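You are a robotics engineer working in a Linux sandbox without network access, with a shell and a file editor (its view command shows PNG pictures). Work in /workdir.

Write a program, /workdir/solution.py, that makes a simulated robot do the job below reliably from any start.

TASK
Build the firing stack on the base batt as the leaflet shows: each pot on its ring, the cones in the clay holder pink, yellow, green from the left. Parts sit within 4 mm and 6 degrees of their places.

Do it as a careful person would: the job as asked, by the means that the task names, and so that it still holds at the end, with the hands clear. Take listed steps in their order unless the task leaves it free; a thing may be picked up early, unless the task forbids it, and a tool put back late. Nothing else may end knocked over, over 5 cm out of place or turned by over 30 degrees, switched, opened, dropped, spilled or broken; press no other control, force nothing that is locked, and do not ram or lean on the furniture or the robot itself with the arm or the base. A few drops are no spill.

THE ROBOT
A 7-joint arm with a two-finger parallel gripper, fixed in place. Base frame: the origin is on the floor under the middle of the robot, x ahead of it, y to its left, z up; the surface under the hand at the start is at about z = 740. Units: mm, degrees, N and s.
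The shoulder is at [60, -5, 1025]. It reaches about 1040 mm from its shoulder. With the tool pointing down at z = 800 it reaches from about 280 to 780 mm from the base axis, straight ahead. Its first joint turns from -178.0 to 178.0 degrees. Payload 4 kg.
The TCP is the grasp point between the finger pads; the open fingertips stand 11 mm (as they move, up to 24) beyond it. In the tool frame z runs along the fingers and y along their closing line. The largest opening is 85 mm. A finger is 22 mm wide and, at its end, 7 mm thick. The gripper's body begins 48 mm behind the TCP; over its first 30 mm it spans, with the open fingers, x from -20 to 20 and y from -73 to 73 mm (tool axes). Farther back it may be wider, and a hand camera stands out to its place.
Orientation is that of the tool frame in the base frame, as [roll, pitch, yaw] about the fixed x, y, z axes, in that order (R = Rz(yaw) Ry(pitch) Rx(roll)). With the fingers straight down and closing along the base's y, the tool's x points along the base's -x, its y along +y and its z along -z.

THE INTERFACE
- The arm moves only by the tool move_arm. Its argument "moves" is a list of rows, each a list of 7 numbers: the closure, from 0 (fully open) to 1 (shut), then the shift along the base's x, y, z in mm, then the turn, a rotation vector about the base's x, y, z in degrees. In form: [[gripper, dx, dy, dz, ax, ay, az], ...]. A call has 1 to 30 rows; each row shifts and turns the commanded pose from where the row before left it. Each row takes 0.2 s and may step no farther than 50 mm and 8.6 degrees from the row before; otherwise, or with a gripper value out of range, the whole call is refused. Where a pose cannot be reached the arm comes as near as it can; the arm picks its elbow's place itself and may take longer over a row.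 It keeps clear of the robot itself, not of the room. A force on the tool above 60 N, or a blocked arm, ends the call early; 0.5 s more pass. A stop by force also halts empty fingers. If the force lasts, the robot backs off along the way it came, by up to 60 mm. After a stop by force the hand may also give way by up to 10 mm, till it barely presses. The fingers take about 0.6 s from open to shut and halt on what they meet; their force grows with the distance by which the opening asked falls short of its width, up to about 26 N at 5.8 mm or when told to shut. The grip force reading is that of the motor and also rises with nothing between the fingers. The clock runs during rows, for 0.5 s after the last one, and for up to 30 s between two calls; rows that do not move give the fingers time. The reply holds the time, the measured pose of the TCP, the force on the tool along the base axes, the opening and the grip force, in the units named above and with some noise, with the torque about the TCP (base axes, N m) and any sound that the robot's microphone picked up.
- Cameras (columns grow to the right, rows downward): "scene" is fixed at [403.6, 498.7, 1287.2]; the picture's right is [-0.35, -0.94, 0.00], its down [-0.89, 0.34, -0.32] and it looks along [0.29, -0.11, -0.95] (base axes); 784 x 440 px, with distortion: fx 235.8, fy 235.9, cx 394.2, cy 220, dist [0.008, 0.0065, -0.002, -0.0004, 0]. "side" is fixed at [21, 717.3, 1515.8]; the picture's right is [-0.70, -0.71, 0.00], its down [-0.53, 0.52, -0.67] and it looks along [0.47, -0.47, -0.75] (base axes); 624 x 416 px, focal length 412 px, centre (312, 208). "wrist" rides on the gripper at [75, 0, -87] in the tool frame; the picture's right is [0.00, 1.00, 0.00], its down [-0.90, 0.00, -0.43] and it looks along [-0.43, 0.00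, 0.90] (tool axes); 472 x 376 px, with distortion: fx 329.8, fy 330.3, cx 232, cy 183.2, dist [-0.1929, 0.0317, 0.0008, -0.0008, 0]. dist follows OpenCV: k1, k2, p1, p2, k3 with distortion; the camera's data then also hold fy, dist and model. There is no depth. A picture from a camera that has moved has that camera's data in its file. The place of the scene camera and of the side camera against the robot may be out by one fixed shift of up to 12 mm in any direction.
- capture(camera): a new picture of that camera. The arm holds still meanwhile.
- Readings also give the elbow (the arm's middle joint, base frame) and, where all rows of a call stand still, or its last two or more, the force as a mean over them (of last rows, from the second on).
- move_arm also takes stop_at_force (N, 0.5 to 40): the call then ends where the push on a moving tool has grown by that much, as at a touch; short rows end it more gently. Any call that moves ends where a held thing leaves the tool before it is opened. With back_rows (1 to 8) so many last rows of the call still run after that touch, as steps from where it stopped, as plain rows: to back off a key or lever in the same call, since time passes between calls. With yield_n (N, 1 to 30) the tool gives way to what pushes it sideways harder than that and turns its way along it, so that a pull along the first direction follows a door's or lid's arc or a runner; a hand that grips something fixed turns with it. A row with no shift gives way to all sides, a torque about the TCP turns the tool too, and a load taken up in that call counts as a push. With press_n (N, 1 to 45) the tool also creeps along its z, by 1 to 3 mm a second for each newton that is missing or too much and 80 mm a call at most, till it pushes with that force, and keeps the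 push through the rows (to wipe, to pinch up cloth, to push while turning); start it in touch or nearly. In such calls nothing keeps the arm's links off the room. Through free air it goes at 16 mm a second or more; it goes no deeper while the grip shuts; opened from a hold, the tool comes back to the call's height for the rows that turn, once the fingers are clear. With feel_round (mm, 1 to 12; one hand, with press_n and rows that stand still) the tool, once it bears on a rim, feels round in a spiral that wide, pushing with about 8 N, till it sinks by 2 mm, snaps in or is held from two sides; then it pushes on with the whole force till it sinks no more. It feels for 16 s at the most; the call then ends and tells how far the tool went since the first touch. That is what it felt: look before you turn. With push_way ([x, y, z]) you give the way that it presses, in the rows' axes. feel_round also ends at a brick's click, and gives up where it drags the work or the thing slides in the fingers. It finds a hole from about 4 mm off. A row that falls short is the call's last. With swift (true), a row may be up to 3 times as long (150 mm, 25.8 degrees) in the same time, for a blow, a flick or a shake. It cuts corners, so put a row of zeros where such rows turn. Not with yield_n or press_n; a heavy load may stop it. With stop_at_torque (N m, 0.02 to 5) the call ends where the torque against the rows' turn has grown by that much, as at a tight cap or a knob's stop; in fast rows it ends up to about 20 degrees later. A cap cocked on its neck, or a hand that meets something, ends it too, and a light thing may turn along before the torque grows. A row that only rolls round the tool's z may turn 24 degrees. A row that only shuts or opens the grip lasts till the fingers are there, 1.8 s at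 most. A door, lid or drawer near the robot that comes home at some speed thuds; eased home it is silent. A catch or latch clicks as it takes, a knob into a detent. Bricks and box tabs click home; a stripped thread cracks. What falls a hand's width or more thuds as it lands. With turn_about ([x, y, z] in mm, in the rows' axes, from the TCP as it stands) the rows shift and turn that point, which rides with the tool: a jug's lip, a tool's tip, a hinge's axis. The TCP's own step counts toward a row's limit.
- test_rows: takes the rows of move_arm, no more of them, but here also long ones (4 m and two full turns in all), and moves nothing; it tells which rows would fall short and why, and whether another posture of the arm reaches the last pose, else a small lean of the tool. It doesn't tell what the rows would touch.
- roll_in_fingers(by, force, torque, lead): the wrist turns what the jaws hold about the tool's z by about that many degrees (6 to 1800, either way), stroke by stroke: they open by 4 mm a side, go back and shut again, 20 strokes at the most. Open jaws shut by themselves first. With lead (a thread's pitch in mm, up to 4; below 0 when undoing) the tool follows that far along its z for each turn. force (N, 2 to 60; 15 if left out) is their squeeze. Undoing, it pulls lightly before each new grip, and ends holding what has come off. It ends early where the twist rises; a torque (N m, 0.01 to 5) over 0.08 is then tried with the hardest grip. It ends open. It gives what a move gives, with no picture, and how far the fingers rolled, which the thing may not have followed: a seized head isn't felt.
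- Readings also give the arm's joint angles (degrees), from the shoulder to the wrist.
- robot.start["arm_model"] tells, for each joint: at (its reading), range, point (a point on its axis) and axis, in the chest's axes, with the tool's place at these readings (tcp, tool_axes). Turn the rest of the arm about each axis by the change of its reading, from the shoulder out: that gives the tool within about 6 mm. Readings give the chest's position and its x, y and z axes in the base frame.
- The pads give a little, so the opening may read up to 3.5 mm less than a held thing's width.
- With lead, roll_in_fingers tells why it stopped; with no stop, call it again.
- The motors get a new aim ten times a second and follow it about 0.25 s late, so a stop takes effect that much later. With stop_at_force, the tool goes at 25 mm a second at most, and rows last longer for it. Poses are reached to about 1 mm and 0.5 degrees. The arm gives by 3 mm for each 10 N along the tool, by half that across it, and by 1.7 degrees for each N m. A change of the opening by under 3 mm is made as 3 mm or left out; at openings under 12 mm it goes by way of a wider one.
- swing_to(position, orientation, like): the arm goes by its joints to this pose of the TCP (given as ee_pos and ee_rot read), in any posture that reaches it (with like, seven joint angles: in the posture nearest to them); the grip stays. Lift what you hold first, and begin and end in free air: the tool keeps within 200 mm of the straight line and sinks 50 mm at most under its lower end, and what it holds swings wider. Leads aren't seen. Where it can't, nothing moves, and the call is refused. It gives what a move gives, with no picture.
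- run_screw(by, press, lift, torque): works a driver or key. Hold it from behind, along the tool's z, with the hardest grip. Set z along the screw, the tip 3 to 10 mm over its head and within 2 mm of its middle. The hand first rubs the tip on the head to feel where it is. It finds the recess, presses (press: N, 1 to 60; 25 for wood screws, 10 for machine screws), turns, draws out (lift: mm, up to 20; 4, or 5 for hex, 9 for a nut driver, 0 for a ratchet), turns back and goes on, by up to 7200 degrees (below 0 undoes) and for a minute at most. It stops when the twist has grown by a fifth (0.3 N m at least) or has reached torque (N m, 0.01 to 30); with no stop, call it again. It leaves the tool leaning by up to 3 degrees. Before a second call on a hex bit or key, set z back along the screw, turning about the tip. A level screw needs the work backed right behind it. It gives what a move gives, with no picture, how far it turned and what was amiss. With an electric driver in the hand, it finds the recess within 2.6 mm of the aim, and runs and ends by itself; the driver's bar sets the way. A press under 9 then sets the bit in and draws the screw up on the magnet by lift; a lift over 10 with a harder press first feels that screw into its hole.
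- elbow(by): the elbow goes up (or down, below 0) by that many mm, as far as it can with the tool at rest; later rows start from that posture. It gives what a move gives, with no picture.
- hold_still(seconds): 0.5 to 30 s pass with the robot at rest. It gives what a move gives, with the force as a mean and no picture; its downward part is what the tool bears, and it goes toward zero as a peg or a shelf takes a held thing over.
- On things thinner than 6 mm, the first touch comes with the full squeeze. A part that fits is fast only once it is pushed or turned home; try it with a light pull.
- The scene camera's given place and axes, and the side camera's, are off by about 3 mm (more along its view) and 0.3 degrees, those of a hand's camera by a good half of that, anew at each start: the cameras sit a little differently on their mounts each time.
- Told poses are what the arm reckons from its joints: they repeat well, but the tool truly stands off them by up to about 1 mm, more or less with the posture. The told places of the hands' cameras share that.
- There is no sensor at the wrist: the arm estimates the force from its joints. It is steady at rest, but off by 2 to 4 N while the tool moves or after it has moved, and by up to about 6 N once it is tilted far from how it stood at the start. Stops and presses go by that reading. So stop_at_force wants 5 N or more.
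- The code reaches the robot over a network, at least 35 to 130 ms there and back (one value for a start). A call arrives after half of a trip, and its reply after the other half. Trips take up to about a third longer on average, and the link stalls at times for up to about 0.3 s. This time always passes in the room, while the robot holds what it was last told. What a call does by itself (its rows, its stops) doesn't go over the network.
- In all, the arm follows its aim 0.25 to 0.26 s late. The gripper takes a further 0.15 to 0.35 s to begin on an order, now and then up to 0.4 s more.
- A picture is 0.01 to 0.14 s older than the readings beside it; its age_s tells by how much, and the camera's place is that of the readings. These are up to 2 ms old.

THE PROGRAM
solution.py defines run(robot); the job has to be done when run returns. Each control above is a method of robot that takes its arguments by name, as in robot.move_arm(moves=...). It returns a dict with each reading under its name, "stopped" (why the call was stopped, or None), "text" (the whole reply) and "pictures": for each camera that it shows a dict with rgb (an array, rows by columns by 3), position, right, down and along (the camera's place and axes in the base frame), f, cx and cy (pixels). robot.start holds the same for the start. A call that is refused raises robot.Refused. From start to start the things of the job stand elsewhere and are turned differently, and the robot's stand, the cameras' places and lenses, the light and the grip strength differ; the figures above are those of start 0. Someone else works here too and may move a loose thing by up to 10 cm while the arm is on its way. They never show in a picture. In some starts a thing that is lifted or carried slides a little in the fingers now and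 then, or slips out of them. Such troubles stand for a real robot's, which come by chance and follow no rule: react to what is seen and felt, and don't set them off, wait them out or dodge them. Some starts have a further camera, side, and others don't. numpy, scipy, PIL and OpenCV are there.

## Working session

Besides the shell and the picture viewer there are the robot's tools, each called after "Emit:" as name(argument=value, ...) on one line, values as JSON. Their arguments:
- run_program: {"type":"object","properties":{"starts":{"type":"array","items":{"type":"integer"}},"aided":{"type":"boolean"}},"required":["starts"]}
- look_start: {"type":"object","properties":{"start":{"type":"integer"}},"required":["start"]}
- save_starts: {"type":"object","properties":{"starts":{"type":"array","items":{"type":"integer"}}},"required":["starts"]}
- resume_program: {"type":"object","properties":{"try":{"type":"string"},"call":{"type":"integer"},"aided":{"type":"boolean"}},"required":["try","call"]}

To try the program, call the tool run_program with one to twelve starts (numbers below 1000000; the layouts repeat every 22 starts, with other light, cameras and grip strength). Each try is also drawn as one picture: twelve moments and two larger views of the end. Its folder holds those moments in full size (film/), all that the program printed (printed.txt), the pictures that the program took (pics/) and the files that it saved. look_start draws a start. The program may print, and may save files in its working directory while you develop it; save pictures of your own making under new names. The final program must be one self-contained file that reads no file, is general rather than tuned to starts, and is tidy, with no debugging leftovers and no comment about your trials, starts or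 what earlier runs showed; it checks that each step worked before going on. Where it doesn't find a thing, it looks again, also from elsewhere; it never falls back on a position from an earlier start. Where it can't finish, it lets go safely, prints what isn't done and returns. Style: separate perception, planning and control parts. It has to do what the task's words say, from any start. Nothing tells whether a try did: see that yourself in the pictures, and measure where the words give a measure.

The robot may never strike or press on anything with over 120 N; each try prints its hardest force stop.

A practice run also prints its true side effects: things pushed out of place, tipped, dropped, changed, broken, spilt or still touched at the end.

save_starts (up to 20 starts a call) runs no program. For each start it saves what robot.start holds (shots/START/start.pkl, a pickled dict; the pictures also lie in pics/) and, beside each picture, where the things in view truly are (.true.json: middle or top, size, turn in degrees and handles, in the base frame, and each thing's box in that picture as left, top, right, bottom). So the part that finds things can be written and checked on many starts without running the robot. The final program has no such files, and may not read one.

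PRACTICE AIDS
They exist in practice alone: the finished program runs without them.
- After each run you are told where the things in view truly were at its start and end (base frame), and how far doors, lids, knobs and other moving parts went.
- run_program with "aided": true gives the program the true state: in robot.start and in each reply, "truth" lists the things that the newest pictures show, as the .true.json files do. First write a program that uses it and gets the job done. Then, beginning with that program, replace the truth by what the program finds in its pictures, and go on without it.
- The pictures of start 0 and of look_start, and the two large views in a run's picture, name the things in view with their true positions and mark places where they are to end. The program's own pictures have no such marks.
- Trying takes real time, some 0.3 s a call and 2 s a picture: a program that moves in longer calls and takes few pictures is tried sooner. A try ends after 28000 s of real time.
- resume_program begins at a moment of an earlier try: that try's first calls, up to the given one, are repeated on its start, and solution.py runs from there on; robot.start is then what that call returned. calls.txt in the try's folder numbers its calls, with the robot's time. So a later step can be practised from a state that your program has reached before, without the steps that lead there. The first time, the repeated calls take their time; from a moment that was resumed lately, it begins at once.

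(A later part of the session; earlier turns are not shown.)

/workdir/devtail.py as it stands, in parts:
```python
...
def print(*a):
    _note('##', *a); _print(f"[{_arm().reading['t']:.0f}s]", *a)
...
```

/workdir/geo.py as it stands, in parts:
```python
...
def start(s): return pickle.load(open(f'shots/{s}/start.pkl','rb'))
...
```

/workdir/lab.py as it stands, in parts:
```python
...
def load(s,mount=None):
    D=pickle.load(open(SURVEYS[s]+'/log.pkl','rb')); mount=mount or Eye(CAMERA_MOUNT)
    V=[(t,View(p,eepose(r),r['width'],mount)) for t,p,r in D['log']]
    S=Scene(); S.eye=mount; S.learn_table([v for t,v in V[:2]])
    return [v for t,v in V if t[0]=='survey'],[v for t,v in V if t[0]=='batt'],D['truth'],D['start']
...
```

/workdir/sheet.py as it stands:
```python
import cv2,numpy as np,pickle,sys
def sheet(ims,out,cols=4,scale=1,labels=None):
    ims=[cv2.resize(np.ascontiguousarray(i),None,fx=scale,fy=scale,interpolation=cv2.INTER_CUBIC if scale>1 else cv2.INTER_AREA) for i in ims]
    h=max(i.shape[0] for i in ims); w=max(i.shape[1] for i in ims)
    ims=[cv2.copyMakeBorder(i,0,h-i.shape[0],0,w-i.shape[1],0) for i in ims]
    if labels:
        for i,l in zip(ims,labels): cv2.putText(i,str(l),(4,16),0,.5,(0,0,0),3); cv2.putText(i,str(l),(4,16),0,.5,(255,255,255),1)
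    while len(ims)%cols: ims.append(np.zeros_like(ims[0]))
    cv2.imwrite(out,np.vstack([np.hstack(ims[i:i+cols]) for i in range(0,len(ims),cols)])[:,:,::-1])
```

```bash
cd /workdir && cat src/g_builder.py
```

```text
# ======================================================================================
# Control: looking round
# ======================================================================================

SWEEP_RADII, SWEEP_HEIGHT, SWEEP_STEP = (540.0, 600.0, 470.0), 350.0, 22.0
REACH = 900.0  # from the shoulder


class Setback(Exception):
    """A try at a step failed; the step may be tried again."""


class Scout:
    """Moves the hand about, and keeps the scene up to date with its camera."""

    def __init__(self, robot):
        self.arm = Arm(robot)
        self.kinematics = Kinematics(robot.start)
        self.scene = Scene()
        self.planner = Planner(self.kinematics, self.scene)
        self.sweep_radii = itertools.cycle(SWEEP_RADII)
        self.middle = None

    def travel(self, tool, opening, load=None):
        """Goes to a pose over whatever stands in between. Returns whether the arm got there."""
        arm = self.arm
        for _ in range(2):
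            if arm.bent_back:
                self.unbend()
            legs = self.planner.route(arm.aim, tool, arm.spin, max(opening, arm.width), load)
            if opening > max(arm.opening, arm.width) + 3:
                arm.follow(legs.pop(0))
            arm.opening = opening
            if arm.follow(*legs):
                return True
            if arm.reading["stopped"]:
                break
        return False

    def unbend(self):
        """Brings the arm back to its usual posture, high over the table."""
        arm, height = self.arm, self.scene.table + 380
        arm.follow([shifted(arm.aim, (height - arm.aim[2, 3]) * UP)])
        azimuth = self.kinematics.polar(arm.tool)[0]
        arm.swing_to(self.kinematics.from_polar(azimuth, 500, height, 180), like=(azimuth, 20, 0, 70, 0, 90, 0))

    def look(self):
        return View(self.arm.picture(), self.arm.tool, self.arm.width, self.scene.eye)

    def look_at(self, target, distance, spins, tilt=0.0):
        """Views of a place from several sides."""
        views = []
        for spin in sorted(spins, reverse=self.arm.spin > 180):
            self.travel(self.planner.viewpoint(target, distance, spin, tilt), FULL_OPENING)
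            views.append(self.look())
        return views

    def sweep(self):
        """Views of the whole table: the hand swings along it, there and back, looking ahead."""
        from_polar, table, radius = self.kinematics.from_polar, self.scene.table, next(self.sweep_radii)
        azimuth = home = self.kinematics.polar(self.arm.tool if self.middle is None else tool_pose(self.middle, 0))[0]
        way, views = (1 if self.arm.spin < 180 else -1), []
        for turns in range(3):
            while turns < 2 or (home - azimuth) * way > SWEEP_STEP / 2:
                self.travel(from_polar(azimuth, radius, table + SWEEP_HEIGHT, 180 - 90 * way), FULL_OPENING)
                views.append(self.look())
                if self.middle is None:
                    self.scene.learn_table(views[-1])
                ahead = np.array([from_polar(azimuth + way * angle, far, table, 0)[:3, 3]
                                  for angle in (14, 18, 22, 26) for far in range(400, 800, 25)])
                following = azimuth + way * SWEEP_STEP
                if views[-1].table_share(ahead) < 0.25 or abs(following - home) > 135 or abs(following) > 160:
                    break
                azimuth = following
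            way = -way
        return views

    def find_batt(self):
        """Returns the batt and the views of the table in which it was found."""
        self.scene.learn_table(self.look())
        for _ in SWEEP_RADII:
            views = self.sweep()
            for plate in self.scene.plates(views):
                close = self.look_at(plate.middle, 240, (85, 180, 275))
                batt = self.scene.adopt_batt(plate, close + best_views(views, plate))
                if batt:
                    return batt, views + close
        raise Setback("the batt was not found")

    def survey(self):
        """Finds the batt, on which the camera is calibrated, and all other parts. Returns the batt."""
        scene = self.scene
        batt, views = self.find_batt()
        self.middle = batt.middle
        colours = scene.colour_map(views, self.middle)
        scene.bare_spots = colours.bare_spots(45)
        scene.discover(scene.lacking(), colours)
        if scene.lacking():
            scene.discover(scene.lacking(), scene.colour_map(self.sweep(), self.middle))
        return batt

    def verify(self, kind, guesses):
        """Takes a close look at the first few poses that a lost part may have. Returns the best support and pose."""
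        scene, best = self.scene, (0.0, None)
        for guess in [guess for guess in guesses if self.kinematics.polar(guess)[1] < REACH][:3]:
            part = Part(kind, guess)
            scene.parts.append(part)
            views = self.look_at(part.middle, 190 + kind.shape.bound, (120, 240))
            scene.forget(part)
            best = max(best, (scene.examine(part, views), part.pose), key=lambda fit: fit[0])
            if best[0] > CERTAIN:
                break
        return best

    def find_again(self, part, goal=None):
        """Looks for a part at its goal, round where it was last known, then all over. Returns whether it was found."""
        scene, kind = self.scene, part.kind
        scene.forget(part)
        spot = np.append(part.pose[:2, 3], scene.table)
        near_goal = goal is not None and agrees(kind, part.pose, goal, 10, 20, height=50)
        support, found = self.verify(kind, [goal] if near_goal else [])
        if support < CERTAIN:
            guesses = scene.search(part, scene.colour_map(self.look_at(spot, 370, (110, 180, 250)), spot, 280))
            support, found = max((support, found), self.verify(kind, guesses), key=lambda fit: fit[0])
        if support < CONFIRMED:
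            support, found = self.verify(kind, scene.search(part, scene.colour_map(self.sweep(), self.middle)))
        if support > CONFIRMED:
            part.pose = found
            scene.parts.append(part)
        return support > CONFIRMED


# ======================================================================================
# Control: handling one part
# ======================================================================================

TOUCH = 6.0  # N
NUDGES = [(0, 0), (0, 0), (0.9, 0), (-0.9, 0), (0, 0.9), (0, -0.9)]


class Handler:
    """Takes parts and sets them down, and knows what the fingers hold."""

    def __init__(self, scout):
        self.scout, self.arm, self.scene, self.planner = scout, scout.arm, scout.scene, scout.planner
        self.load, self.grip, self.taken_from = None, None, None

    def approach(self, part, goal, neighbours):
        """Brings the open hand before the part, where it has just been seen. Returns the grasp, if there is one."""
        scout, scene = self.scout, self.scene
        for _ in range(5):
            if part not in scene.parts and not scout.find_again(part, goal):
                raise Setback(f"the {part.kind.name} was not found")
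            grasp, expected = self.planner.next_move(part, goal), part.pose
            if grasp is None:
                return None
            if not scout.travel(backed(expected @ grasp.grip, APPROACH), grasp.opening):
                self.planner.failed.append(expected @ grasp.grip)
                continue
            view = scout.look()
            turns = range(-50, 61, 10) if part.kind in CONES and not part.fallen else (-3, 0, 3)
            if scene.track(part, [view], RESTING, 7, turns) < CONFIRMED or not scene.has_colour(part, [view]):
                self.planner.failed.append(expected @ grasp.grip)
                scene.forget(part)
                continue
            gone = [other for other in neighbours if other in scene.parts and scene.is_gone(other, view)]
            neighbours = [other for other in neighbours if other not in gone]
            for other in gone:
                scout.find_again(other)
            if not gone and agrees(part.kind, part.pose, expected, 4, 6):
                return grasp
        raise Setback(f"the {part.kind.name} does not stay in place")

    def give_up(self, part, grasp, reason):
        """Backs off from a part that is not as it was taken to be; it has to be looked for again."""
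        self.scene.forget(part)
        self.let_go(grasp.opening)
        raise Setback(reason)

    def take(self, part, grasp):
        """Reaches for the part, looks whether it is still there, grips it and lifts it."""
        arm, scene, expected = self.arm, self.scene, part.pose
        tool = expected @ grasp.grip
        if not arm.follow([backed(tool, APPROACH - 15)], [tool], step=8, stop_at_force=TOUCH + 2):
            self.planner.failed.append(tool)
            if np.linalg.norm(arm.tool[:3, 3] - tool[:3, 3]) > 2:
                self.give_up(part, grasp, f"the hand met something on its way to the {part.kind.name}")
        view = self.scout.look()
        gone = traces_of(part, [view], scene.parts) and scene.track(part, [view], RESTING, 4) < GONE
        if gone or not agrees(part.kind, part.pose, expected, 4, 12):
            self.give_up(part, grasp, f"the {part.kind.name} has moved")
        arm.set_opening(0)
        if abs(arm.width - grasp.width + 1) > (8 if part.fallen else 4.5):
            self.planner.failed.append(tool)
            self.give_up(part, grasp, f"the fingers missed the {part.kind.name}")
        scene.track(part, [self.scout.look()], GRIPPED, 3)
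        self.load, self.grip, self.taken_from = part, inverse(part.pose) @ arm.tool, part.pose
        arm.follow([shifted(arm.aim, LIFT * UP)], step=14)
        self.check_load()

    def check_load(self):
        """Moves the load's model along with the hand, and notices if the fingers are empty."""
        part = self.load
        part.pose = self.arm.tool @ inverse(self.grip)
        if self.arm.lost_hold:
            self.scene.forget(part)
            self.let_go(0)
            raise Setback(f"the {part.kind.name} slipped out of the fingers")

    def let_go(self, opening):
        arm, self.load = self.arm, None
        arm.set_opening(opening)
        arm.follow([backed(arm.aim, APPROACH)], step=20)

    def carry(self, place, height):
        """Brings the load this high over a place."""
        arrived = self.scout.travel(shifted(place, height * UP) @ self.grip, 0, self.load)
        self.check_load()
        if not arrived:
            self.planner.failed.append(place @ self.grip)
            raise Setback(f"the arm did not get the {self.load.kind.name} to its place")

    def sight(self):
        """Measures how the load sits in the fingers. Returns the view."""
        self.check_load()
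        view = self.scout.look()
        self.scene.track_held(self.load, view)
        self.grip = inverse(self.load.pose) @ view.tool
        return view

    def tool_over(self, place, height):
        """The tool's pose that holds the load this high over a place."""
        return shifted(self.load.kind.nearest_twin(place, self.load.pose), height * UP) @ self.grip

    def seat(self, locate, entry):
        """Lowers the load on the place that `locate` finds in a view. Returns whether it went home."""
        arm, place = self.arm, locate(self.sight())
        for nudge in NUDGES:
            for _ in range(3):
                arm.follow([self.tool_over(place, entry + 4)], step=10)
                place = locate(self.sight())
                if np.linalg.norm((self.tool_over(place, entry + 4) - arm.tool)[:3, 3]) < 1.5:
                    break
            over, under = (shifted(self.tool_over(place, height), (*nudge, 0)) for height in (entry + 2, -6))
            arm.follow([over], [under], step=2, stop_at_force=TOUCH)
            place = locate(self.sight())
            if agrees(self.load.kind, self.load.pose, place, 2.2, 4, height=max(entry / 2, 3)):
                return True
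            arm.follow([shifted(arm.aim, 5 * UP)])
        return False

    def release(self):
        """Lets go of the load and backs off. Returns a view of it."""
        self.let_go(self.arm.width + RELEASE_PLAY)
        return self.scout.look()

    def set_aside(self, place):
        """Sets the load down where nothing has to fit."""
        arm, part = self.arm, self.load
        self.carry(place, LIFT)
        self.sight()
        arm.follow([self.tool_over(place, 16)], step=10)
        arm.follow([self.tool_over(place, -12)], step=2, stop_at_force=TOUCH)
        self.check_load()
        self.scene.track(part, [self.release()], SET_DOWN, 4)

    def drag(self, part, grasp):
        """Bears on a part with the shut fingers and slides it along."""
        arm, tool = self.arm, part.pose @ grasp.grip
        arm.follow([backed(tool, 10)], step=10)
        arm.follow([backed(tool, -10)], step=2, stop_at_force=TOUCH)
        arm.follow([shifted(arm.aim, (grasp.goal - part.pose)[:3, 3])], step=4, press_n=TOUCH + 2)
        arm.aim, part.pose = arm.tool, grasp.goal
        self.scene.forget(part)
        self.let_go(0)

    def move_aside(self, part, grasp):
        if grasp.width:
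            self.take(part, grasp)
            self.set_aside(grasp.goal)
        else:
            self.drag(part, grasp)

    def put_back(self):
        """Frees the hand: the load goes back where it came from, or else down where it is."""
        try:
            if self.load:
                self.set_aside(self.taken_from)
        except Setback:
            if self.load:
                drop = self.load.surface[:, 2].min() - self.scene.table + 10
                self.arm.follow([shifted(self.arm.aim, -drop * UP)], step=4, stop_at_force=TOUCH)
                self.scene.forget(self.load)
                self.release()


# ======================================================================================
# Control: building the stack
# ======================================================================================

TRIES_PER_STEP, SETBACKS_IN_ALL = 7, 20


class Builder:
    """Works through the leaflet's steps, and goes back to any part that does not sit right."""

    def __init__(self, robot):
        self.scout = Scout(robot)
        self.handler, self.scene = Handler(self.scout), self.scout.scene
        self.parts = {}   # the part that each step uses, by the step's name
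        self.done = set()
        self.tries = collections.Counter()

    @property
    def open_steps(self):
        return [step for step in STEPS if step.name not in self.done]

    @property
    def exposed_steps(self):
        """The finished steps whose parts no shelf covers, latest first."""
        finished = [step for step in reversed(STEPS) if step.name in self.done]
        return list(itertools.takewhile(lambda step: step.kind is not SHELF, finished)) or finished[:1]

    @property
    def stack(self):
        return [self.parts["batt"]] + [self.parts[step.name] for step in STEPS if step.name in self.done]

    def part_for(self, step):
        if step.name not in self.parts:
            spare = [part for part in self.scene.parts if part.kind is step.kind and part not in self.parts.values()]
            self.parts[step.name] = spare[0] if spare else Part(step.kind, self.parts["batt"].pose)
        return self.parts[step.name]

    def place_of(self, step):
        """Where a step's part belongs: between its place on the batt and that on its own base."""
        batt, base = self.parts["batt"].pose, self.parts[step.base]
        on_batt = batt @ pose(step.on_batt)
        on_base = base.kind.nearest_twin(base.pose, batt) @ pose(step.place)
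        return between(on_batt, on_base, step.follow)

    def locate(self, step, view):
        """The step's place, after the stack has been measured in this view."""
        if not self.scene.track_together(self.stack, [view]):
            raise Setback("the stack is not where it was")
        base = self.parts[step.base]
        if base.kind is not BATT and self.scene.plain_views(base, [view]):
            self.scene.track(base, [view], SETTLED, 2)
        elif base.kind is HOLDER:  # no search: half hidden, it looks much like its outline on the batt
            self.scene.track(base, [view], SETTLED)
        return self.place_of(step)

    def sits_right(self, step, slack=0.0):
        """Whether a step's part is well inside the tolerance; the margin narrows with each try."""
        shift = min(step.leeway + 0.4 * (self.tries[step] - 1) + slack, 3.4)
        turn = 8 if step.kind in CONES else 4.5  # a cone's turn is hard to see, and is set by its socket
        return agrees(step.kind, self.parts[step.name].pose, self.place_of(step), shift, turn, height=3.5)

    def resting_on(self, step):
        return [later for later in STEPS if later.base == step.name and later.name in self.done]

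    def reopen(self, step):
        for later in self.resting_on(step):
            self.reopen(later)
        self.done.discard(step.name)

    def loose_parts(self, apart_from=None):
        fixed = [apart_from, *self.stack]
        return [part for part in self.scene.parts if part not in fixed and part.kind is not STAND]

    def strays(self):
        """The loose parts on or over the batt that are in the next step's way: a shelf alone, or else all, top down."""
        step, frame = self.open_steps[0], inverse(self.parts["batt"].pose)
        wanted = self.part_for(step)
        loose = self.loose_parts(wanted if step.kind is not SHELF or self.sits_right(step, slack=2) else None)
        over = [part for part in loose
                if (np.abs(apply(frame @ part.pose, part.kind.shape.core)) < BATT_SHAPE.box[1])[:, :2].all(1).any()]
        over.sort(key=lambda part: -part.surface[:, 2].max())
        return [part for part in over if part.kind is SHELF][:1] or over

    def put_aside(self, part):
        """Moves a part to a free spot. Returns whether there was a grasp for that."""
        grasp = self.handler.approach(part, None, self.loose_parts(part))
        if grasp:
            self.done -= {name for name in self.done if self.parts[name] is part}
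            self.handler.move_aside(part, grasp)
        return grasp is not None

    def make_room(self, part):
        """Puts aside the nearest neighbour of a part that the hand cannot get at. Returns whether there was one."""
        topmost = [self.parts[step.name] for step in self.exposed_steps if not self.resting_on(step)]
        gaps = {other: other.gap(part.surface).min() for other in self.loose_parts(part) + topmost}
        near = [other for other in sorted(gaps, key=gaps.get) if gaps[other] < 70 and other.kind is not SHELF]
        return any(map(self.put_aside, near))

    def find_lost(self):
        """Looks for the parts that went missing, latest first; those that sit right count as done again."""
        lost = [step for step in STEPS if step.name in self.parts and self.parts[step.name] not in self.scene.parts]
        found = [step for step in reversed(lost) if self.scout.find_again(self.parts[step.name], self.place_of(step))]
        for step in reversed(found):
            if step.kind is not SHELF and step.base in {"batt", *self.done} and self.sits_right(step, slack=0.5):
                self.done.add(step.name)

    def clear_batt(self):
        """Finds what went astray and takes it off the stack."""
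        for _ in range(6):
            self.find_lost()
            strays = self.strays()
            if not strays:
                return
            moved_off = [stray for stray in strays if self.put_aside(stray)]
            if not moved_off and not self.make_room(strays[0]):
                self.scene.forget(strays[0])
                raise Setback(f"the {strays[0].kind.name} cannot be taken off the stack")
            if strays[0].kind is SHELF:
                self.inspect()

    def build(self, step):
        """Brings a step's part to its place, by way of the bare table where one grasp cannot do it."""
        handler, part = self.handler, self.part_for(step)
        for _ in range(5):
            grasp = handler.approach(part, self.place_of(step), self.loose_parts(part))
            if not grasp:
                self.make_room(part)
                self.scene.forget(part)
                raise Setback(f"no grasp suits the {part.kind.name}")
            if self.sits_right(step, slack=-0.5):
                return
            if not grasp.stopover:
                break
            handler.move_aside(part, grasp)
        else:
            raise Setback(f"the {part.kind.name} does not come to lie within reach")
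        handler.take(part, grasp)
        handler.carry(grasp.goal, step.entry + LIFT)
        if not handler.seat(functools.partial(self.locate, step), step.entry):
            self.scout.planner.failed.append(grasp.goal @ grasp.grip)
            raise Setback(f"the {step.name} does not go home")
        view = handler.release()
        self.locate(step, view)
        if self.scene.track(part, [view], SET_DOWN, 3) < CONFIRMED or not self.sits_right(step):
            raise Setback(f"the {step.name} does not sit right")

    def find_stack(self):
        """Finds the batt anew, and moves the models of all that stands on it along."""
        batt, *carried = self.stack
        before = batt.pose
        self.scene.parts = [part for part in self.scene.parts if part not in carried]
        if not self.scout.find_again(batt, before):
            self.scene.parts.append(batt)
        for part in carried:
            part.pose = batt.pose @ inverse(before) @ part.pose
        self.scene.parts += carried

    def measure_stack(self):
        """Looks at the stack from both sides and follows it, also where it has been moved. Returns the views."""
        for _ in range(2):
            heights = [part.middle[2] for part in self.stack]
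            middle = np.append(self.parts["batt"].middle[:2], (min(heights) + max(heights)) / 2)
            views = self.scout.look_at(middle, 290, (105, 255), tilt=20)
            if self.scene.track_together(self.stack, views) or self.scene.track_together(self.stack[:1], views):
                break
            self.find_stack()
        for part in self.stack:
            self.scene.track(part, views, SETTLED, 2 if part.kind is HOLDER else 0)
        return views

    def inspect(self):
        """Reopens the steps of uncovered parts that are out of place, or that the views do not bear out."""
        views, doubted, shaken = self.measure_stack(), [], set()
        for step in self.exposed_steps:
            part = self.parts[step.name]
            plain = self.scene.plain_views(part, views)
            trusted = self.scene.track(part, plain, SET_DOWN, 3) > CLEAR if plain else step.name not in shaken
            if not trusted and not self.resting_on(step):
                doubted.append(part)
            if part in doubted or not self.sits_right(step, slack=1.2):
                print(f"Inspection: the {step.name} is {'in doubt' if part in doubted else 'out of place'}.")
                self.reopen(step)
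                shaken.add(step.base)
        for part in doubted:
            self.scene.forget(part)

    def advance(self):
        """Does the first open step. Inspects the stack once the holder is full, and before and after each shelf."""
        self.clear_batt()
        step = self.open_steps[0]
        self.tries[step] += 1
        self.build(step)
        self.done.add(step.name)
        if step.kind is CONES[-1] or SHELF in [following.kind for following in [step] + self.open_steps[:1]]:
            self.inspect()

    def run(self):
        self.parts["batt"], setbacks = self.scout.survey(), 0
        while self.open_steps and self.tries[self.open_steps[0]] < TRIES_PER_STEP and setbacks < SETBACKS_IN_ALL:
            try:
                self.advance()
            except Setback as setback:
                print(f"Setback: {setback}.")
                setbacks += 1
                self.handler.put_back()
                self.find_lost()
                self.inspect()


def run(robot):
    builder = Builder(robot)
    try:
        builder.run()
    except Setback as setback:
        print(setback)
    missing = ", ".join(step.name for step in builder.open_steps)
    print(f"Not done: {missing}." if missing else "The stack is built.")
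```

```bash
cd /workdir && grep -c "STOP None" runs/036_start*/notes.txt; grep -n "##\|STOP None" runs/036_start1112/notes.txt | awk '{print substr($0,1,150)}' | sed -n 1,200p | grep -v "STOP None" ; head -20 runs/036_start1112/calls.txt | cut -c1-250; cat devtail.py | head -120
```

```text
runs/036_start1102/notes.txt:0
runs/036_start1104/notes.txt:0
runs/036_start1111/notes.txt:0
runs/036_start1112/notes.txt:61
runs/036_start1113/notes.txt:0
runs/036_start1114/notes.txt:0
runs/036_start1115/notes.txt:0
runs/036_start1116/notes.txt:0
runs/036_start1117/notes.txt:0
runs/036_start1118/notes.txt:0
runs/036_start1119/notes.txt:0
runs/036_start77777/notes.txt:0
113: 196.6 v52  ## Setback: the vase does not stay in place.
247: 420.1 v108 ## Setback: the hand met something on its way to the cup.
273: 493.7 v124 ## Setback: the bowl has moved.
311: 582.9 v138 ## Setback: the short prop does not stay in place.
348: 643.5 v147 ## Setback: the short prop does not stay in place.
365: 673.0 v149 ## Setback: the short prop does not stay in place.
428: 779.7 v176 ## The stack is built.
1 0.1 s capture
2 3.3 s move_arm
3 3.4 s capture
4 5.7 s move_arm
5 5.8 s capture
6 8.0 s move_arm
7 8.1 s capture
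8 10.3 s move_arm
9 10.4 s capture
10 16.0 s move_arm
11 16.0 s capture
12 18.3 s move_arm
13 18.3 s capture
14 20.5 s move_arm
15 20.6 s capture
16 22.8 s move_arm
17 22.9 s capture
18 25.2 s move_arm
19 26.0 s move_arm
20 26.1 s capture


# ---------------- development logging (not part of the final program)
import pickle as _pk, sys as _sys, traceback as _tb, time as _time
_LOG = dict(views=[], tracks=[], moves=[], notes=[]); _B = []
_print = print
def _arm(): return _B[0].scout.arm
def _note(*a):
    _LOG['notes'].append(f"{_arm().reading['t']:6.1f} v{len(_LOG['views'])-1:<3d} " + ' '.join(map(str, a)))
def print(*a):
    _note('##', *a); _print(f"[{_arm().reading['t']:.0f}s]", *a)
def _f(a, n=1): return '(' + ' '.join(f'{x:.{n}f}' for x in np.ravel(a)) + ')'
_vi = View.__init__
def _vinit(self, picture, tool, opening, eye):
    _vi(self, picture, tool, opening, eye); self.index = len(_LOG['views'])
    _LOG['views'].append(dict(picture=picture, tool=tool, opening=opening, eye=(eye.mount, eye.zoom, eye.table_warmth), truth=_arm().reading.get('truth'), by=_sys._getframe(2).f_code.co_name,
                              parts=[(p.kind.name, p.pose) for p in _B[0].scene.parts], t=_arm().reading['t']))
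View.__init__ = _vinit
_tr = Scene.track
def _track(self, part, views, spreads, *a, **k):
    p0 = part.pose; s = _tr(self, part, views, spreads, *a, **k); D = part.pose @ inverse(p0); by = _sys._getframe(1).f_code.co_name
    _LOG['tracks'].append(dict(view=views[0].index, kind=part.kind.name, before=p0, after=part.pose, support=s, by=by, spreads=spreads))
    if by not in ('measure_stack', 'is_gone') or by == 'is_gone' and s < CONFIRMED:
        _note('  track', by, part.kind.name, 'ok' if s > CONFIRMED else 'LOST', f's{s:.2f} d', _f(part.pose[:3, 3] - p0[:3, 3]), _f(turn_of(D)))
    return s
Scene.track = _track
_th = Scene.track_held
def _theld(self, part, view):
    p0 = part.pose; m0 = part.middle; s = _th(self, part, view)
    _LOG['tracks'].append(dict(view=view.index, kind=part.kind.name, before=p0, after=part.pose, support=s, by='sight', spreads=IN_HAND))
    _note('  held', part.kind.name, f's{s:.2f} d', _f(part.middle - m0), _f(turn_of(part.pose @ inverse(p0))), 'w', _arm().width); return s
Scene.track_held = _theld
_rf = refine
def refine(group, *a, **k):
    s = _rf(group, *a, **k); _LOG['last'] = s; return s
_tt = Scene.track_together
def _ttrack(self, group, views):
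    p0 = group[0].pose; _LOG['last'] = -1; ok = _tt(self, group, views); p = group[0].pose
    _note('  stack', 'ok' if ok else 'LOST', f"s{_LOG['last']:.2f} d", _f(p[:3, 3] - p0[:3, 3]), _f(turn_of(p @ inverse(p0)))); return ok
Scene.track_together = _ttrack
_sd = Arm.send
def _send(self, poses, **o):
    ok = _sd(self, poses, **o); r = self.reading
    _LOG['moves'].append(dict(target=poses[-1], tool=self.tool, ok=ok, reading={k: v for k, v in r.items() if k not in ('pictures', 'truth')}, options=o, n=len(poses)))
    heard = [l for l in r['text'].split('\n') if 'sound' in l or 'heard' in l]
    if not ok or heard: _note('  move', 'ok' if ok else 'STOP', str(r['stopped'])[:48], 'left', _f(poses[-1][:3, 3] - self.tool[:3, 3]), 'F', _f(r['ft_force']), 'w', r['width'], heard or '', *(('q', _f(r['joint angles'], 0)) if not r['stopped'] else ()))
    return ok
Arm.send = _send
def _wrap(cls, name, show):
    f = getattr(cls, name)
    def g(self, *a, **k):
        t = _time.process_time(); r = f(self, *a, **k); _note(name, show(self, r, *a), f'[{_time.process_time() - t:.0f}s cpu]' if _time.process_time() - t > 6 else ''); return r
    setattr(cls, name, g)
def _err(b, step):
    p = b.parts[step.name].pose; e = inverse(step.kind.nearest_twin(b.place_of(step), p)) @ p; return step.name + ' ' + _f(e[:3, 3]) + _f(turn_of(e))
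_wrap(Scout, 'survey', lambda b, r: f"{len(b.scene.parts)} table {b.scene.table:.1f} zoom {b.scene.eye.zoom:.4f} lacking {[k.name for k in b.scene.lacking()]} spots {len(b.scene.bare_spots)}")
_wrap(Handler, 'take', lambda b, r, part, g: f"{part.kind.name} w {b.arm.width} cost {g.cost:.1f} lean {180 - tilt_of(g.grip):.0f} polar {_f(b.scout.kinematics.polar(b.arm.tool)[:4], 0)} q {_f(b.arm.reading['joint angles'], 0)}" + ' STOPOVER' * g.stopover)
_wrap(Handler, 'drag', lambda b, r, part, g: f"{part.kind.name} {_f(g.goal[:3, 3])} F {_f(b.arm.reading['ft_force'])}")
_wrap(Handler, 'seat', lambda b, r, *a: f"{r}")
_wrap(Handler, 'set_aside', lambda b, r, p: f"{_f(p[:3, 3], 0)} tilt {tilt_of(p):.0f}")
_wrap(Scout, 'verify', lambda b, r, kind, g: f"{kind.name} s{r[0]:.2f} " + (f"{_f(r[1][:3, 3])} tilt {tilt_of(r[1]):.0f} yaw {yaw_of(r[1]):.0f}" if r[1] is not None else ''))
_wrap(Scene, 'examine', lambda b, r, part, v: f"{part.kind.name} s{r:.2f} {_f(part.middle)} tilt {tilt_of(part.pose):.0f}")
_wrap(Builder, 'make_room', lambda b, r, part: part.kind.name)
_wrap(Builder, 'build', lambda b, r, step: f"{_err(b, step)}")
_wrap(Builder, 'inspect', lambda b, r: f"open {len(b.open_steps)} " + ' '.join(_err(b, s) for s in b.exposed_steps))
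_wrap(Scout, 'find_again', lambda b, r, part, *a: f"{r} {part.kind.name} {_f(part.pose[:3, 3])} tilt {tilt_of(part.pose):.0f}")
_wrap(Scene, 'search', lambda b, r, lost, c: f"{lost.kind.name} {[(_f(p[:3, 3], 0), round(tilt_of(p))) for p in r[:3]]}")
_wrap(Planner, 'stopover', lambda b, r, part, att, on: f"{part.kind.name} {r and (round(r.cost, 1), _f(r.goal[:3, 3], 0))}")
_wrap(Scout, 'unbend', lambda b, r: _f(b.arm.reading['joint angles'], 0))
_wrap(Builder, 'put_aside', lambda b, r, part: f'{r} {part.kind.name}')
_bi = Builder.__init__
def _binit(self, robot): _bi(self, robot); _B[:] = [self]
Builder.__init__ = _binit
_run = run
def run(robot):
    try:
        _run(robot)
    except Exception:
        _print(_tb.format_exc()[-900:]); _note(_tb.format_exc()); raise
    finally:
        _LOG['start'] = {k: v for k, v in robot.start.items() if k != 'pictures'}; _LOG['placed'] = {n: p.pose for n, p in _B[0].parts.items()}; _LOG['spots'] = _B[0].scene.bare_spots
        _pk.dump(_LOG, open('log.pkl', 'wb')); open('notes.txt', 'w').write('\n'.join(_LOG['notes']) + '\n')
```

```bash
cd /workdir && python3 - <<'E'
import pickle,glob,numpy as np
np.set_printoptions(precision=0,suppress=True,linewidth=200)
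seen={}
for f in sorted(glob.glob('shots/*/start.pkl'),key=lambda f:int(f.split('/')[1])):
    n=int(f.split('/')[1]); s=pickle.load(open(f,'rb'))
    seen.setdefault(n%22,[]).append((n,np.array(s['joint angles']),np.array(s['ee_pos']),np.array(s['ee_rot'])))
for k in sorted(seen):
    for n,q,p,r in seen[k][:2]: print(k,n,q,p,r)
E
```

```text
0 0 [   2.   14.   28.   86.   -6.   82. -154.] [ 443. -135. 1078.] [ 180.    0. -180.]
0 22 [ 68.  15.   0.  94.   0.  71. 112.] [ 209.  380. 1020.] [ 180.    0. -180.]
1 1 [ -71.   20.    1.   91.   -0.   69. -108.] [ 197. -415.  997.] [180.   0. 180.]
1 45 [-111.   12.    0.   90.   -0.   78.  -69.] [ -79. -368. 1064.] [-180.    0.  180.]
2 2 [-82.  22.   0.  91.  -0.  67. -98.] [ 125. -443.  983.] [-180.    0. -180.]
2 68 [   7.   24.   43.   90.  -17.   73. -142.] [ 474. -166. 1004.] [ 180.    0. -180.]
3 3 [ -4.  32. -40.  80.  20.  76. 144.] [ 518.  165. 1001.] [ 180.    0. -180.]
3 113 [  14.   29.   42.   80.  -19.   78. -152.] [ 535.  -96. 1015.] [-180.   -0. -180.]
4 4 [ 41.  16.  -7.  93.   2.  71. 131.] [ 340.  299. 1018.] [180.   0. 180.]
4 3304 [-34.  24. -65.  85.  21.  85. 149.] [ 454.   70. 1077.] [180.   0. 180.]
5 5 [-110.   12.   -0.   90.    0.   79.  -70.] [ -72. -370. 1067.] [180.   0. 180.]
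5 3305 [ -51.   15.    0.   94.   -0.   71. -128.] [ 315. -320. 1017.] [-180.    0. -180.]
6 6 [  -6.   19.   34.   83.  -10.   82. -139.] [ 436. -220. 1067.] [ 180.    0. -180.]
6 3306 [ -65.   17.    0.   82.   -0.   82. -115.] [ 245. -389. 1073.] [180.   0. 180.]
7 7 [  -2.   14.   34.   86.   -8.   83. -144.] [ 419. -190. 1084.] [ 180.    0. -180.]
7 3307 [-35.  23. -61.  92.  20.  77. 152.] [ 452.   56. 1040.] [180.   0. 180.]
8 8 [ -66.   22.    1.   87.   -0.   71. -113.] [ 241. -417. 1005.] [-180.    0. -180.]
8 3308 [  13.   29.   42.   82.  -20.   76. -150.] [ 533. -104.  999.] [180.  -0. 180.]
9 9 [ -34.   22.   10.   92.   -4.   67. -135.] [ 395. -295.  979.] [ 180.   -0. -180.]
9 3309 [ -56.   16.   -0.   87.    0.   77. -124.] [ 300. -348. 1049.] [ 180.    0. -180.]
10 10 [-83.  21.  15.  80.  -6.  80. -82.] [  37. -458. 1052.] [ 180.    0. -180.]
10 3310 [ -10.   27.   35.   74.  -15.   84. -136.] [ 480. -254. 1052.] [-180.    0.  180.]
11 11 [ -22.   14.   21.   88.   -5.   79. -137.] [ 382. -248. 1063.] [180.   0. 180.]
11 3311 [   7.   28.   41.   78.  -18.   80. -146.] [ 522. -149. 1031.] [-180.    0.  180.]
12 12 [  18.   31.   45.   85.  -22.   73. -151.] [538. -80. 980.] [-180.    0.  180.]
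12 3312 [ -1.  32. -40.  82.  21.  73. 140.] [510. 187. 985.] [-180.    0. -180.]
13 13 [  -4.   13.   24.   88.   -5.   80. -151.] [ 432. -156. 1067.] [-180.    0. -180.]
13 3313 [ -75.   18.    1.   86.   -0.   76. -105.] [ 172. -421. 1040.] [180.   0. 180.]
14 14 [-102.   11.    2.   92.   -0.   77.  -77.] [ -26. -375. 1060.] [-180.    0.  180.]
14 1004 [  -3.   22.   38.   85.  -13.   78. -138.] [ 452. -217. 1036.] [-180.    0.  180.]
15 15 [ -31.   28.   16.   80.   -7.   74. -132.] [ 435. -326.  997.] [-180.    0. -180.]
15 3315 [  0.  18. -38.  91.  12.  74. 140.] [ 417.  194. 1033.] [ 180.    0. -180.]
16 16 [ -74.   20.    0.   91.   -0.   68. -106.] [ 181. -423.  994.] [-180.    0. -180.]
16 3316 [ -17.   18.   27.   78.   -8.   86. -137.] [ 421. -255. 1089.] [-180.    0. -180.]
17 17 [ 47.  15.  -1.  87.   0.  78. 132.] [ 339.  311. 1055.] [180.   0. 180.]
17 3317 [ 49.  17.  -3.  96.   1.  67. 127.] [315. 325. 992.] [-180.   -0.  180.]
18 18 [ -41.   29.    8.   80.   -4.   72. -131.] [ 410. -356.  984.] [ 180.    0. -180.]
18 3318 [ -79.   18.    1.   94.   -0.   69. -100.] [ 136. -414. 1002.] [-180.    0.  180.]
19 19 [92.  9.  0. 92. -0. 78. 88.] [  45.  374. 1068.] [180.  -0. 180.]
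19 3319 [  4.  16. -33.  85.   9.  82. 143.] [ 416.  195. 1077.] [-180.    0.  180.]
```

```bash
cd /workdir && cat lab.py | head -40; python3 - <<'E'
import pickle,numpy as np
np.set_printoptions(precision=0,suppress=True,linewidth=200)
L=pickle.load(open('runs/036_start1112/log.pkl','rb'))
print(L['start']['joint angles'],L['start']['ee_pos'])
for m in L['moves'][:26]:
    r=m['reading']; print(r['t'],m['n'],m['ok'],np.array(r['joint angles']),np.array(r['ee_pos']),np.array(r['ee_rot']),np.array(r['elbow']),r['text'][:150].replace('\n','|') if not m['ok'] else '')
E
```

```text
import glob,pickle,time,sys
from sheet import sheet
for f in sorted(glob.glob('/workdir/src/*.py')): exec(compile(open(f).read(),f,'exec'))
np.set_printoptions(suppress=True,precision=2,linewidth=200)
SURVEYS={int(d.split('start')[1]):d for d in glob.glob('/workdir/runs/007_*')+glob.glob('/workdir/runs/009_*')}
def eepose(r): return pose(r['ee_pos'],Rotation.from_euler('xyz',r['ee_rot'],degrees=True).as_rotvec(degrees=True))
def load(s,mount=None):
    D=pickle.load(open(SURVEYS[s]+'/log.pkl','rb')); mount=mount or Eye(CAMERA_MOUNT)
    V=[(t,View(p,eepose(r),r['width'],mount)) for t,p,r in D['log']]
    S=Scene(); S.eye=mount; S.learn_table([v for t,v in V[:2]])
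    return [v for t,v in V if t[0]=='survey'],[v for t,v in V if t[0]=='batt'],D['truth'],D['start']
def u8(v): return np.clip(v.rgb,0,255).astype(np.uint8)
from scipy.spatial import cKDTree
def kinds(): return {k.name:k for k in LOOSE_THINGS+[BATT,STAND]}
def runlog(d):
    L=pickle.load(open(f'/workdir/runs/{d}/log.pkl','rb')); return L
def getview(L,i):
    e=L['views'][i]; v=View(e['picture'],e['tool'],e['opening'],Eye(*e['eye'])); v.index=i; return v
def parts_of(lst): K=kinds(); return [Part(K[n],p) for n,p in lst]
def overlay(v,parts,others=(),scale=3,crop=None,margin=15,dots=True):
    trs=[Trace(v,p,[o for o in others if o is not p]) for p in parts]; trs=[t.match(2) for t in trs if len(t)>0]
    if crop is None and trs:
        px=np.vstack([t.pixels for t in trs]); lo=np.maximum(px.min(0)-margin,0).astype(int); hi=np.minimum(px.max(0)+margin,PICTURE_SIZE).astype(int)
    elif crop is None or crop=='all': lo,hi=np.zeros(2,int),np.array(PICTURE_SIZE)
    else: lo,hi=np.array(crop[:2]),np.array(crop[2:])
    im=cv2.resize(u8(v)[lo[1]:hi[1],lo[0]:hi[0]],None,fx=scale,fy=scale,interpolation=cv2.INTER_CUBIC)
    for t in trs if dots else []:
        for p,w,q in zip(t.pixels,t.weights,t.targets):
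            c=((p-lo+.5)*scale-.5)*16; cv2.circle(im,(int(c[0]),int(c[1])),int(max(12,scale*7)),(0,255,0) if w>.3 and np.linalg.norm(p-q)<.8 else (255,0,255),-1,cv2.LINE_AA,4)
    return im
def shapefit(make,items,P,reaches=(4,3,2,2,1.5),pose_sig=None):
    """make(dict)->Shape; items: list of (view,group,pose,others); each group gets x,y(,z) offsets"""
    groups=sorted({g for v,g,T,o in items}); P=dict(P)
    for g in groups:
        for a,s in zip('xyz',pose_sig or (3,3,.4)): P[f'_{a}{g}']=(0,s)
    names=list(P); x0=np.array([P[k][0] for k in names],float); sig=np.array([P[k][1] for k in names],float); x=x0.copy()
    def place(x):
        d=dict(zip(names,x)); sh=make(d); return sh,[shifted(T,[d['_'+a+str(g)] for a in 'xyz']) for v,g,T,o in items]
    key=lambda S:np.c_[S[:,:3],S[:,3:6]*5,S[:,6:12]*2]
    def alls(sh,eye): return np.vstack([sh.fixed]+[l.limbs(eye) for l in sh.solids])
[-135.5, -40.9, -82.6, 92.7, -40.4, 92.8, -127.1] [445.2, -43.6, 1040.3]
3.3 13 True [-164.  -42. -114.   52.  -39.  104.  -65.] [ 596.  -60. 1090.] [180.   0. -96.] [ 333.   96. 1331.] 
5.7 8 True [-142.  -41. -118.   53.  -36.  102.  -66.] [ 580.  145. 1090.] [180.  -0. -75.] [ 274.  184. 1337.] 
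8.0 8 True [-121.  -40. -122.   52.  -34.  101.  -68.] [ 488.  329. 1090.] [180.   0. -53.] [ 192.  244. 1342.] 
10.3 8 True [-100.  -39. -124.   53.  -33.  100.  -68.] [ 333.  465. 1090.] [-180.    0.  -30.] [  92.  270. 1346.] 
16.0 25 True [-109.  -35. -148.   53.  -17.   96.  103.] [ 333.  465. 1090.] [-180.    0.  149.] [ 121.  234. 1369.] 
18.3 8 True [-128.  -36. -142.   53.  -21.   97.  106.] [ 488.  329. 1090.] [-180.    0.  128.] [ 201.  206. 1364.] 
20.5 8 True [-149.  -37. -138.   53.  -24.   98.  107.] [ 580.  144. 1090.] [-180.   -0.  106.] [ 269.  145. 1360.] 
22.8 8 True [-169.  -37. -133.   53.  -26.   98.  108.] [ 596.  -60. 1090.] [180.   0.  83.] [ 310.   66. 1357.] 
25.2 8 False [-176.  -51.  -91.   52.  -56.  112.  123.] [ 562. -199. 1090.] [-180.    0.   68.] [ 387.   37. 1287.] t: 25.2|ee_pos: [562.0, -198.9, 1090.3]|ee_rot: [-180.0, 0.0, 68.4]|ft_force: [0.5, -1.5, 0.3]|torque: [0.25, 0.07, -0.03]|width: 85.3|gripper_force: 
26.0 4 False [-175.  -50.  -91.   53.  -56.  112.  123.] [ 561. -202. 1091.] [180.   0.  68.] [ 387.   38. 1287.] t: 26.0|ee_pos: [560.9, -201.5, 1091.1]|ee_rot: [179.7, 0.5, 68.3]|ft_force: [0.7, -1.4, -1.9]|torque: [0.25, 0.06, 0.06]|width: 85.3|gripper_force: 0
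26.9 9 False [-176.  -51.  -91.   53.  -56.  112.  123.] [ 560. -202. 1091.] [180.   0.  68.] [ 387.   37. 1287.] t: 26.9|ee_pos: [560.5, -202.4, 1091.0]|ee_rot: [179.7, 0.4, 68.3]|ft_force: [2.2, -1.6, 0.7]|torque: [0.34, 0.35, -0.04]|width: 85.3|gripper_force: 0
27.7 9 False [-175.  -50.  -91.   54.  -56.  111.  124.] [ 559. -204. 1091.] [179.   0.  68.] [ 386.   39. 1288.] t: 27.7|ee_pos: [558.9, -204.5, 1090.7]|ee_rot: [179.3, 0.5, 68.2]|ft_force: [0.6, -1.2, -0.9]|torque: [0.16, 0.12, 0.12]|width: 85.3|gripper_force: 0
28.8 29 False [-175.  -49.  -93.   53.  -54.  110.  120.] [ 559. -206. 1091.] [179.   1.  66.] [ 381.   38. 1294.] t: 28.8|ee_pos: [558.9, -206.4, 1091.2]|ee_rot: [179.2, 0.9, 65.5]|ft_force: [2.7, -2.8, -0.9]|torque: [0.37, 0.31, 0.01]|width: 85.3|gripper_force: 0
29.8 28 False [-175.  -50.  -90.   54.  -56.  110.  118.] [ 558. -209. 1092.] [179.   1.  63.] [ 385.   39. 1289.] t: 29.8|ee_pos: [557.6, -209.0, 1092.4]|ee_rot: [178.9, 1.0, 62.6]|ft_force: [0.6, -3.1, -1.1]|torque: [0.37, 0.11, 0.09]|width: 85.3|gripper_force: 0
31.1 25 False [-176.  -49.  -94.   54.  -52.  108.  105.] [ 558. -210. 1092.] [179.   1.  51.] [ 378.   37. 1298.] t: 31.1|ee_pos: [557.7, -210.3, 1092.0]|ee_rot: [178.6, 1.1, 50.8]|ft_force: [0.0, -0.1, -0.4]|torque: [-0.03, -0.07, 0.02]|width: 85.3|gripper_force:
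32.5 24 False [-175.  -48.  -94.   54.  -52.  108.   89.] [ 556. -213. 1093.] [178.   0.  34.] [ 377.   39. 1299.] t: 32.5|ee_pos: [556.0, -212.6, 1093.4]|ee_rot: [177.8, 0.4, 33.9]|ft_force: [0.8, 0.1, -1.0]|torque: [-0.1, 0.08, 0.02]|width: 85.3|gripper_force: 0.
38.7 12 True [-126.  -47. -102.  104.  -48.   72.  144.] [470.  77. 895.] [-180.    0.  106.] [ 234.  259. 1307.] 
42.4 15 True [-123.  -61.  -85.  105.  -60.   87.   60.] [463.  82. 895.] [180.   0.  11.] [ 253.  316. 1224.] 
46.1 15 True [-124.  -70.  -75.  104.  -67.   99.  -31.] [468.  89. 895.] [180.   0. -83.] [ 277.  334. 1162.] 
62.0 11 True [-149.  -74.  -94.   69.  -74.   92.   20.] [651.  29. 832.] [-180.    0.  -18.] [ 402.  220. 1135.] 
66.0 13 True [-149.  -79.  -97.   72.  -78.   87.   21.] [651.  29. 768.] [-180.    0.  -18.] [ 407.  226. 1099.] 
67.7 1 True [-149.  -79.  -97.   72.  -78.   87.   21.] [651.  29. 768.] [-180.    0.  -19.] [ 407.  226. 1100.] 
69.5 5 True [-149.  -77.  -96.   71.  -76.   89.   20.] [651.  29. 796.] [-180.    0.  -19.] [ 405.  224. 1116.] 
73.7 18 True [-121.  -61.  -97.  118.  -66.   72.  134.] [419.  91. 811.] [-180.    0.   82.] [ 239.  324. 1226.] 
75.4 5 True [-122.  -63.  -99.  119.  -70.   70.  137.] [419.  91. 788.] [-180.   -0.   82.] [ 250.  327. 1210.] 
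77.5 10 False [-122.  -63.  -99.  119.  -70.   70.  137.] [420.  90. 785.] [-180.   -0.   82.] [ 252.  327. 1208.] t: 77.5|ee_pos: [420.3, 90.3, 784.8]|ee_rot: [-179.7, -0.4, 81.8]|ft_force: [-0.1, -1.0, 1.5]|torque: [0.09, 0.04, 0.12]|width: 32.0|gripper_force: 33
```

```bash
cd /workdir && cat > t54.py <<'E'
import pickle,glob,numpy as np,sys
np.set_printoptions(precision=0,suppress=True,linewidth=200)
for f in sorted(glob.glob('runs/0[23][0-9]_start*/log.pkl')):
    try: L=pickle.load(open(f,'rb'))
    except Exception as e: continue
    q=np.array([m['reading']['joint angles'] for m in L['moves']])
    if not len(q): continue
    short=sum((not m['ok']) and not m['reading']['stopped'] for m in L['moves'])
    if short or q[:,1].min()<0 or np.abs(q[:,2]).max()>70: print(f.split('/')[1],'short',short,'min',q.min(0),'max',q.max(0), 'q0',L['start']['joint angles'])
E
python3 t54.py
```

```text
020_start37 short 4 min [-130.    3.  -75.    1.  -19.   12. -158.] max [ 47.  81.  26. 134.  66. 106.  94.] q0 [-45.5, 22.1, 2.4, 89.8, -1.0, 68.2, -131.9]
020_start50 short 3 min [-108.   33.  -87.    1.   -5.   21. -108.] max [ 10. 104.  -4. 104.  61. 110. 110.] q0 [-43.6, 15.5, 2.1, 90.3, -0.6, 74.2, -134.2]
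021_start29 short 30 min [-118.   -0. -119.   32. -140. -118. -102.] max [ 74.  96.  56. 145.  49. 106. 176.] q0 [-30.1, 11.2, 12.6, 99.4, -2.6, 69.8, -136.5]
021_start50 short 0 min [-108.   31.  -82.   35.    2.  -39. -109.] max [ 11.  77.  52. 119.  64. 103.  75.] q0 [-43.6, 15.5, 2.1, 90.3, -0.6, 74.2, -134.2]
023_start50 short 0 min [-115.   19.  -76.   34.   -1.   25. -126.] max [ 11.  91.  20. 129.  73. 105.  85.] q0 [-43.6, 15.5, 2.1, 90.3, -0.6, 74.2, -134.2]
024_start30 short 0 min [-135.   25.  -94.   26.   -7.   33. -161.] max [ 40.  98.  -2. 122.  77. 117.  98.] q0 [-60.2, 13.5, -0.5, 95.0, 0.1, 71.5, -120.3]
025_start2200 short 0 min [-56.  15. -24.  30. -46.  24. -96.] max [ 83.  72.  71. 134.  19. 103. 140.] q0 [31.0, 15.2, -12.5, 90.4, 3.5, 74.8, 136.1]
025_start2206 short 0 min [-108.   19.  -75.   35.   -1.   19. -110.] max [ 10.  77.   1. 129.  59. 103.  74.] q0 [-64.7, 17.0, 3.7, 83.0, -1.2, 80.0, -111.6]
025_start2207 short 0 min [-126.   21.  -82.   25.    2.   28. -131.] max [ 50.  97.  -2. 133.  84. 108.  74.] q0 [-62.9, 16.8, 0.4, 85.1, -0.1, 78.1, -116.8]
025_start2210 short 0 min [-159.   14.  -71.   25.   -4.   22. -130.] max [-37.  75.   6. 127.  49.  99.  79.] q0 [-100.3, 9.8, 0.5, 89.6, -0.1, 80.5, -79.2]
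031_start770009 short 0 min [-143.   22.  -72.   29.   -5.   31. -100.] max [-44.  74.   7. 116.  46. 103.  93.] q0 [-83.8, 23.9, 1.5, 81.6, -0.6, 74.6, -94.7]
031_start770019 short 0 min [ -48.   19.  -90.   30.   -4.   29. -129.] max [100.  71.   1. 127.  68. 112.  77.] q0 [-31.7, 25.9, -71.1, 83.3, 24.4, 88.0, 141.6]
032_start2205 short 0 min [-176.   20.  -91.   30.   -2.   27. -161.] max [-38.  76.   5. 125.  93. 110.  80.] q0 [-109.2, 11.6, 0.3, 90.8, -0.1, 77.6, -70.5]
032_start4402 short 0 min [ -95.   20.  -43.   23.  -66.   25. -112.] max [ 54.  76.  94. 120.  23. 113. 116.] q0 [-29.0, 34.4, -52.2, 78.9, 27.0, 79.5, 157.0]
032_start770019 short 0 min [ -59.   20.  -93.   29.   -8.   21. -119.] max [101.  76.   1. 127.  74. 114.  78.] q0 [-31.7, 25.9, -71.1, 83.3, 24.4, 88.0, 141.6]
033_start3300 short 0 min [-57.  10. -12.  30. -62.  21. -90.] max [ 81.  78.  84. 135.  18. 102. 163.] q0 [29.1, 17.8, -13.3, 97.7, 4.4, 65.1, 136.4]
033_start3302 short 0 min [-111.   19.  -76.   24.  -15.   17. -134.] max [ -4.  77.  -3. 112.  61. 105.  81.] q0 [-48.9, 16.3, 1.3, 91.0, -0.5, 72.7, -129.7]
033_start3303 short 8 min [  29.  -88.   77.   32.   16.   35. -176.] max [176. -20. 156. 131.  77. 117.  79.] q0 [128.5, -40.2, 86.8, 92.6, 40.2, 90.1, 137.3]
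033_start3304 short 1 min [ -50.   15.  -94.    2.  -18.   13. -136.] max [101.  76.  19. 129.  73. 113.  88.] q0 [-33.8, 23.5, -65.0, 85.3, 21.2, 84.8, 148.7]
033_start3306 short 0 min [-107.   18.  -99.   30.    1.   21. -111.] max [ 11. 107.  -2. 129.  68. 105. 124.] q0 [-64.6, 16.6, 0.2, 81.8, -0.1, 81.6, -115.2]
033_start3308 short 0 min [-133.   17.  -91.   25.  -32.   25. -133.] max [ 48.  78.  48. 122.  62. 114. 136.] q0 [13.3, 29.4, 41.9, 82.5, -19.8, 75.7, -150.2]
034_start3304 short 0 min [ -43.   24.  -90.   22.   -9.   28. -140.] max [ 96.  76.   6. 127.  78. 106.  82.] q0 [-33.8, 23.5, -65.0, 85.3, 21.2, 84.8, 148.7]
034_start3309 short 0 min [-155.   21.  -71.   29.  -14.   30. -101.] max [-38.  74.  10. 116.  46. 102.  93.] q0 [-55.7, 16.1, -0.1, 86.8, 0.0, 77.1, -124.3]
034_start3310 short 0 min [-145.   15.  -24.   27.  -66.   26.  -90.] max [  8.  72. 101. 126.  21. 113. 124.] q0 [-10.3, 27.2, 35.0, 73.6, -15.3, 83.8, -136.0]
035_start1100 short 0 min [-61.  16.  -7.  30. -57.  27. -81.] max [100.  74.  89. 134.   9. 107. 152.] q0 [51.0, 15.7, -2.0, 86.5, 0.6, 77.8, 127.0]
035_start1107 short 0 min [-132.   21.  -82.   46.    1.   26. -114.] max [  7.  72.  -2. 133.  66. 104.  74.] q0 [-68.9, 23.5, 0.4, 86.8, -0.2, 69.7, -110.7]
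035_start1111 short 0 min [ -93.   16.  -88.   38.    3.   37. -126.] max [ 47.  76.  -6. 124.  61. 104.  69.] q0 [-47.8, 14.6, 0.1, 83.6, 0.0, 81.8, -132.2]
036_start1102 short 0 min [ -95.   28.  -75.   24.  -23.   17. -134.] max [ 46.  79.  23. 109.  63. 103.  94.] q0 [-29.5, 25.2, -63.8, 91.0, 23.0, 78.2, 143.0]
036_start1111 short 0 min [ -93.   17.  -91.   38.    3.   38. -129.] max [ 48.  76.  -6. 124.  61. 104.  69.] q0 [-47.8, 14.6, 0.1, 83.6, 0.0, 81.8, -132.2]
036_start1112 short 61 min [-176.  -87. -148.   36.  -81.   48.  -68.] max [-87. -28. -60. 131. -17. 112. 176.] q0 [-135.5, -40.9, -82.6, 92.7, -40.4, 92.8, -127.1]
036_start1113 short 0 min [-126.   20.  -88.   48.   -9.   17. -111.] max [  3.  72.   2. 134.  61. 100.  84.] q0 [-71.9, 18.2, 3.3, 90.8, -1.0, 71.1, -104.6]
036_start1114 short 0 min [-170.   20.  -82.   30.   -6.   26. -136.] max [-33.  87.  11. 127.  58. 105.  89.] q0 [-111.3, 11.7, 2.9, 87.3, -0.6, 81.1, -65.7]
036_start1116 short 0 min [-130.   20.  -73.   30.   -0.   23. -110.] max [ 10.  77.  -4. 127.  62. 103.  75.] q0 [-45.5, 14.5, 0.6, 84.6, -0.2, 80.9, -133.9]
```

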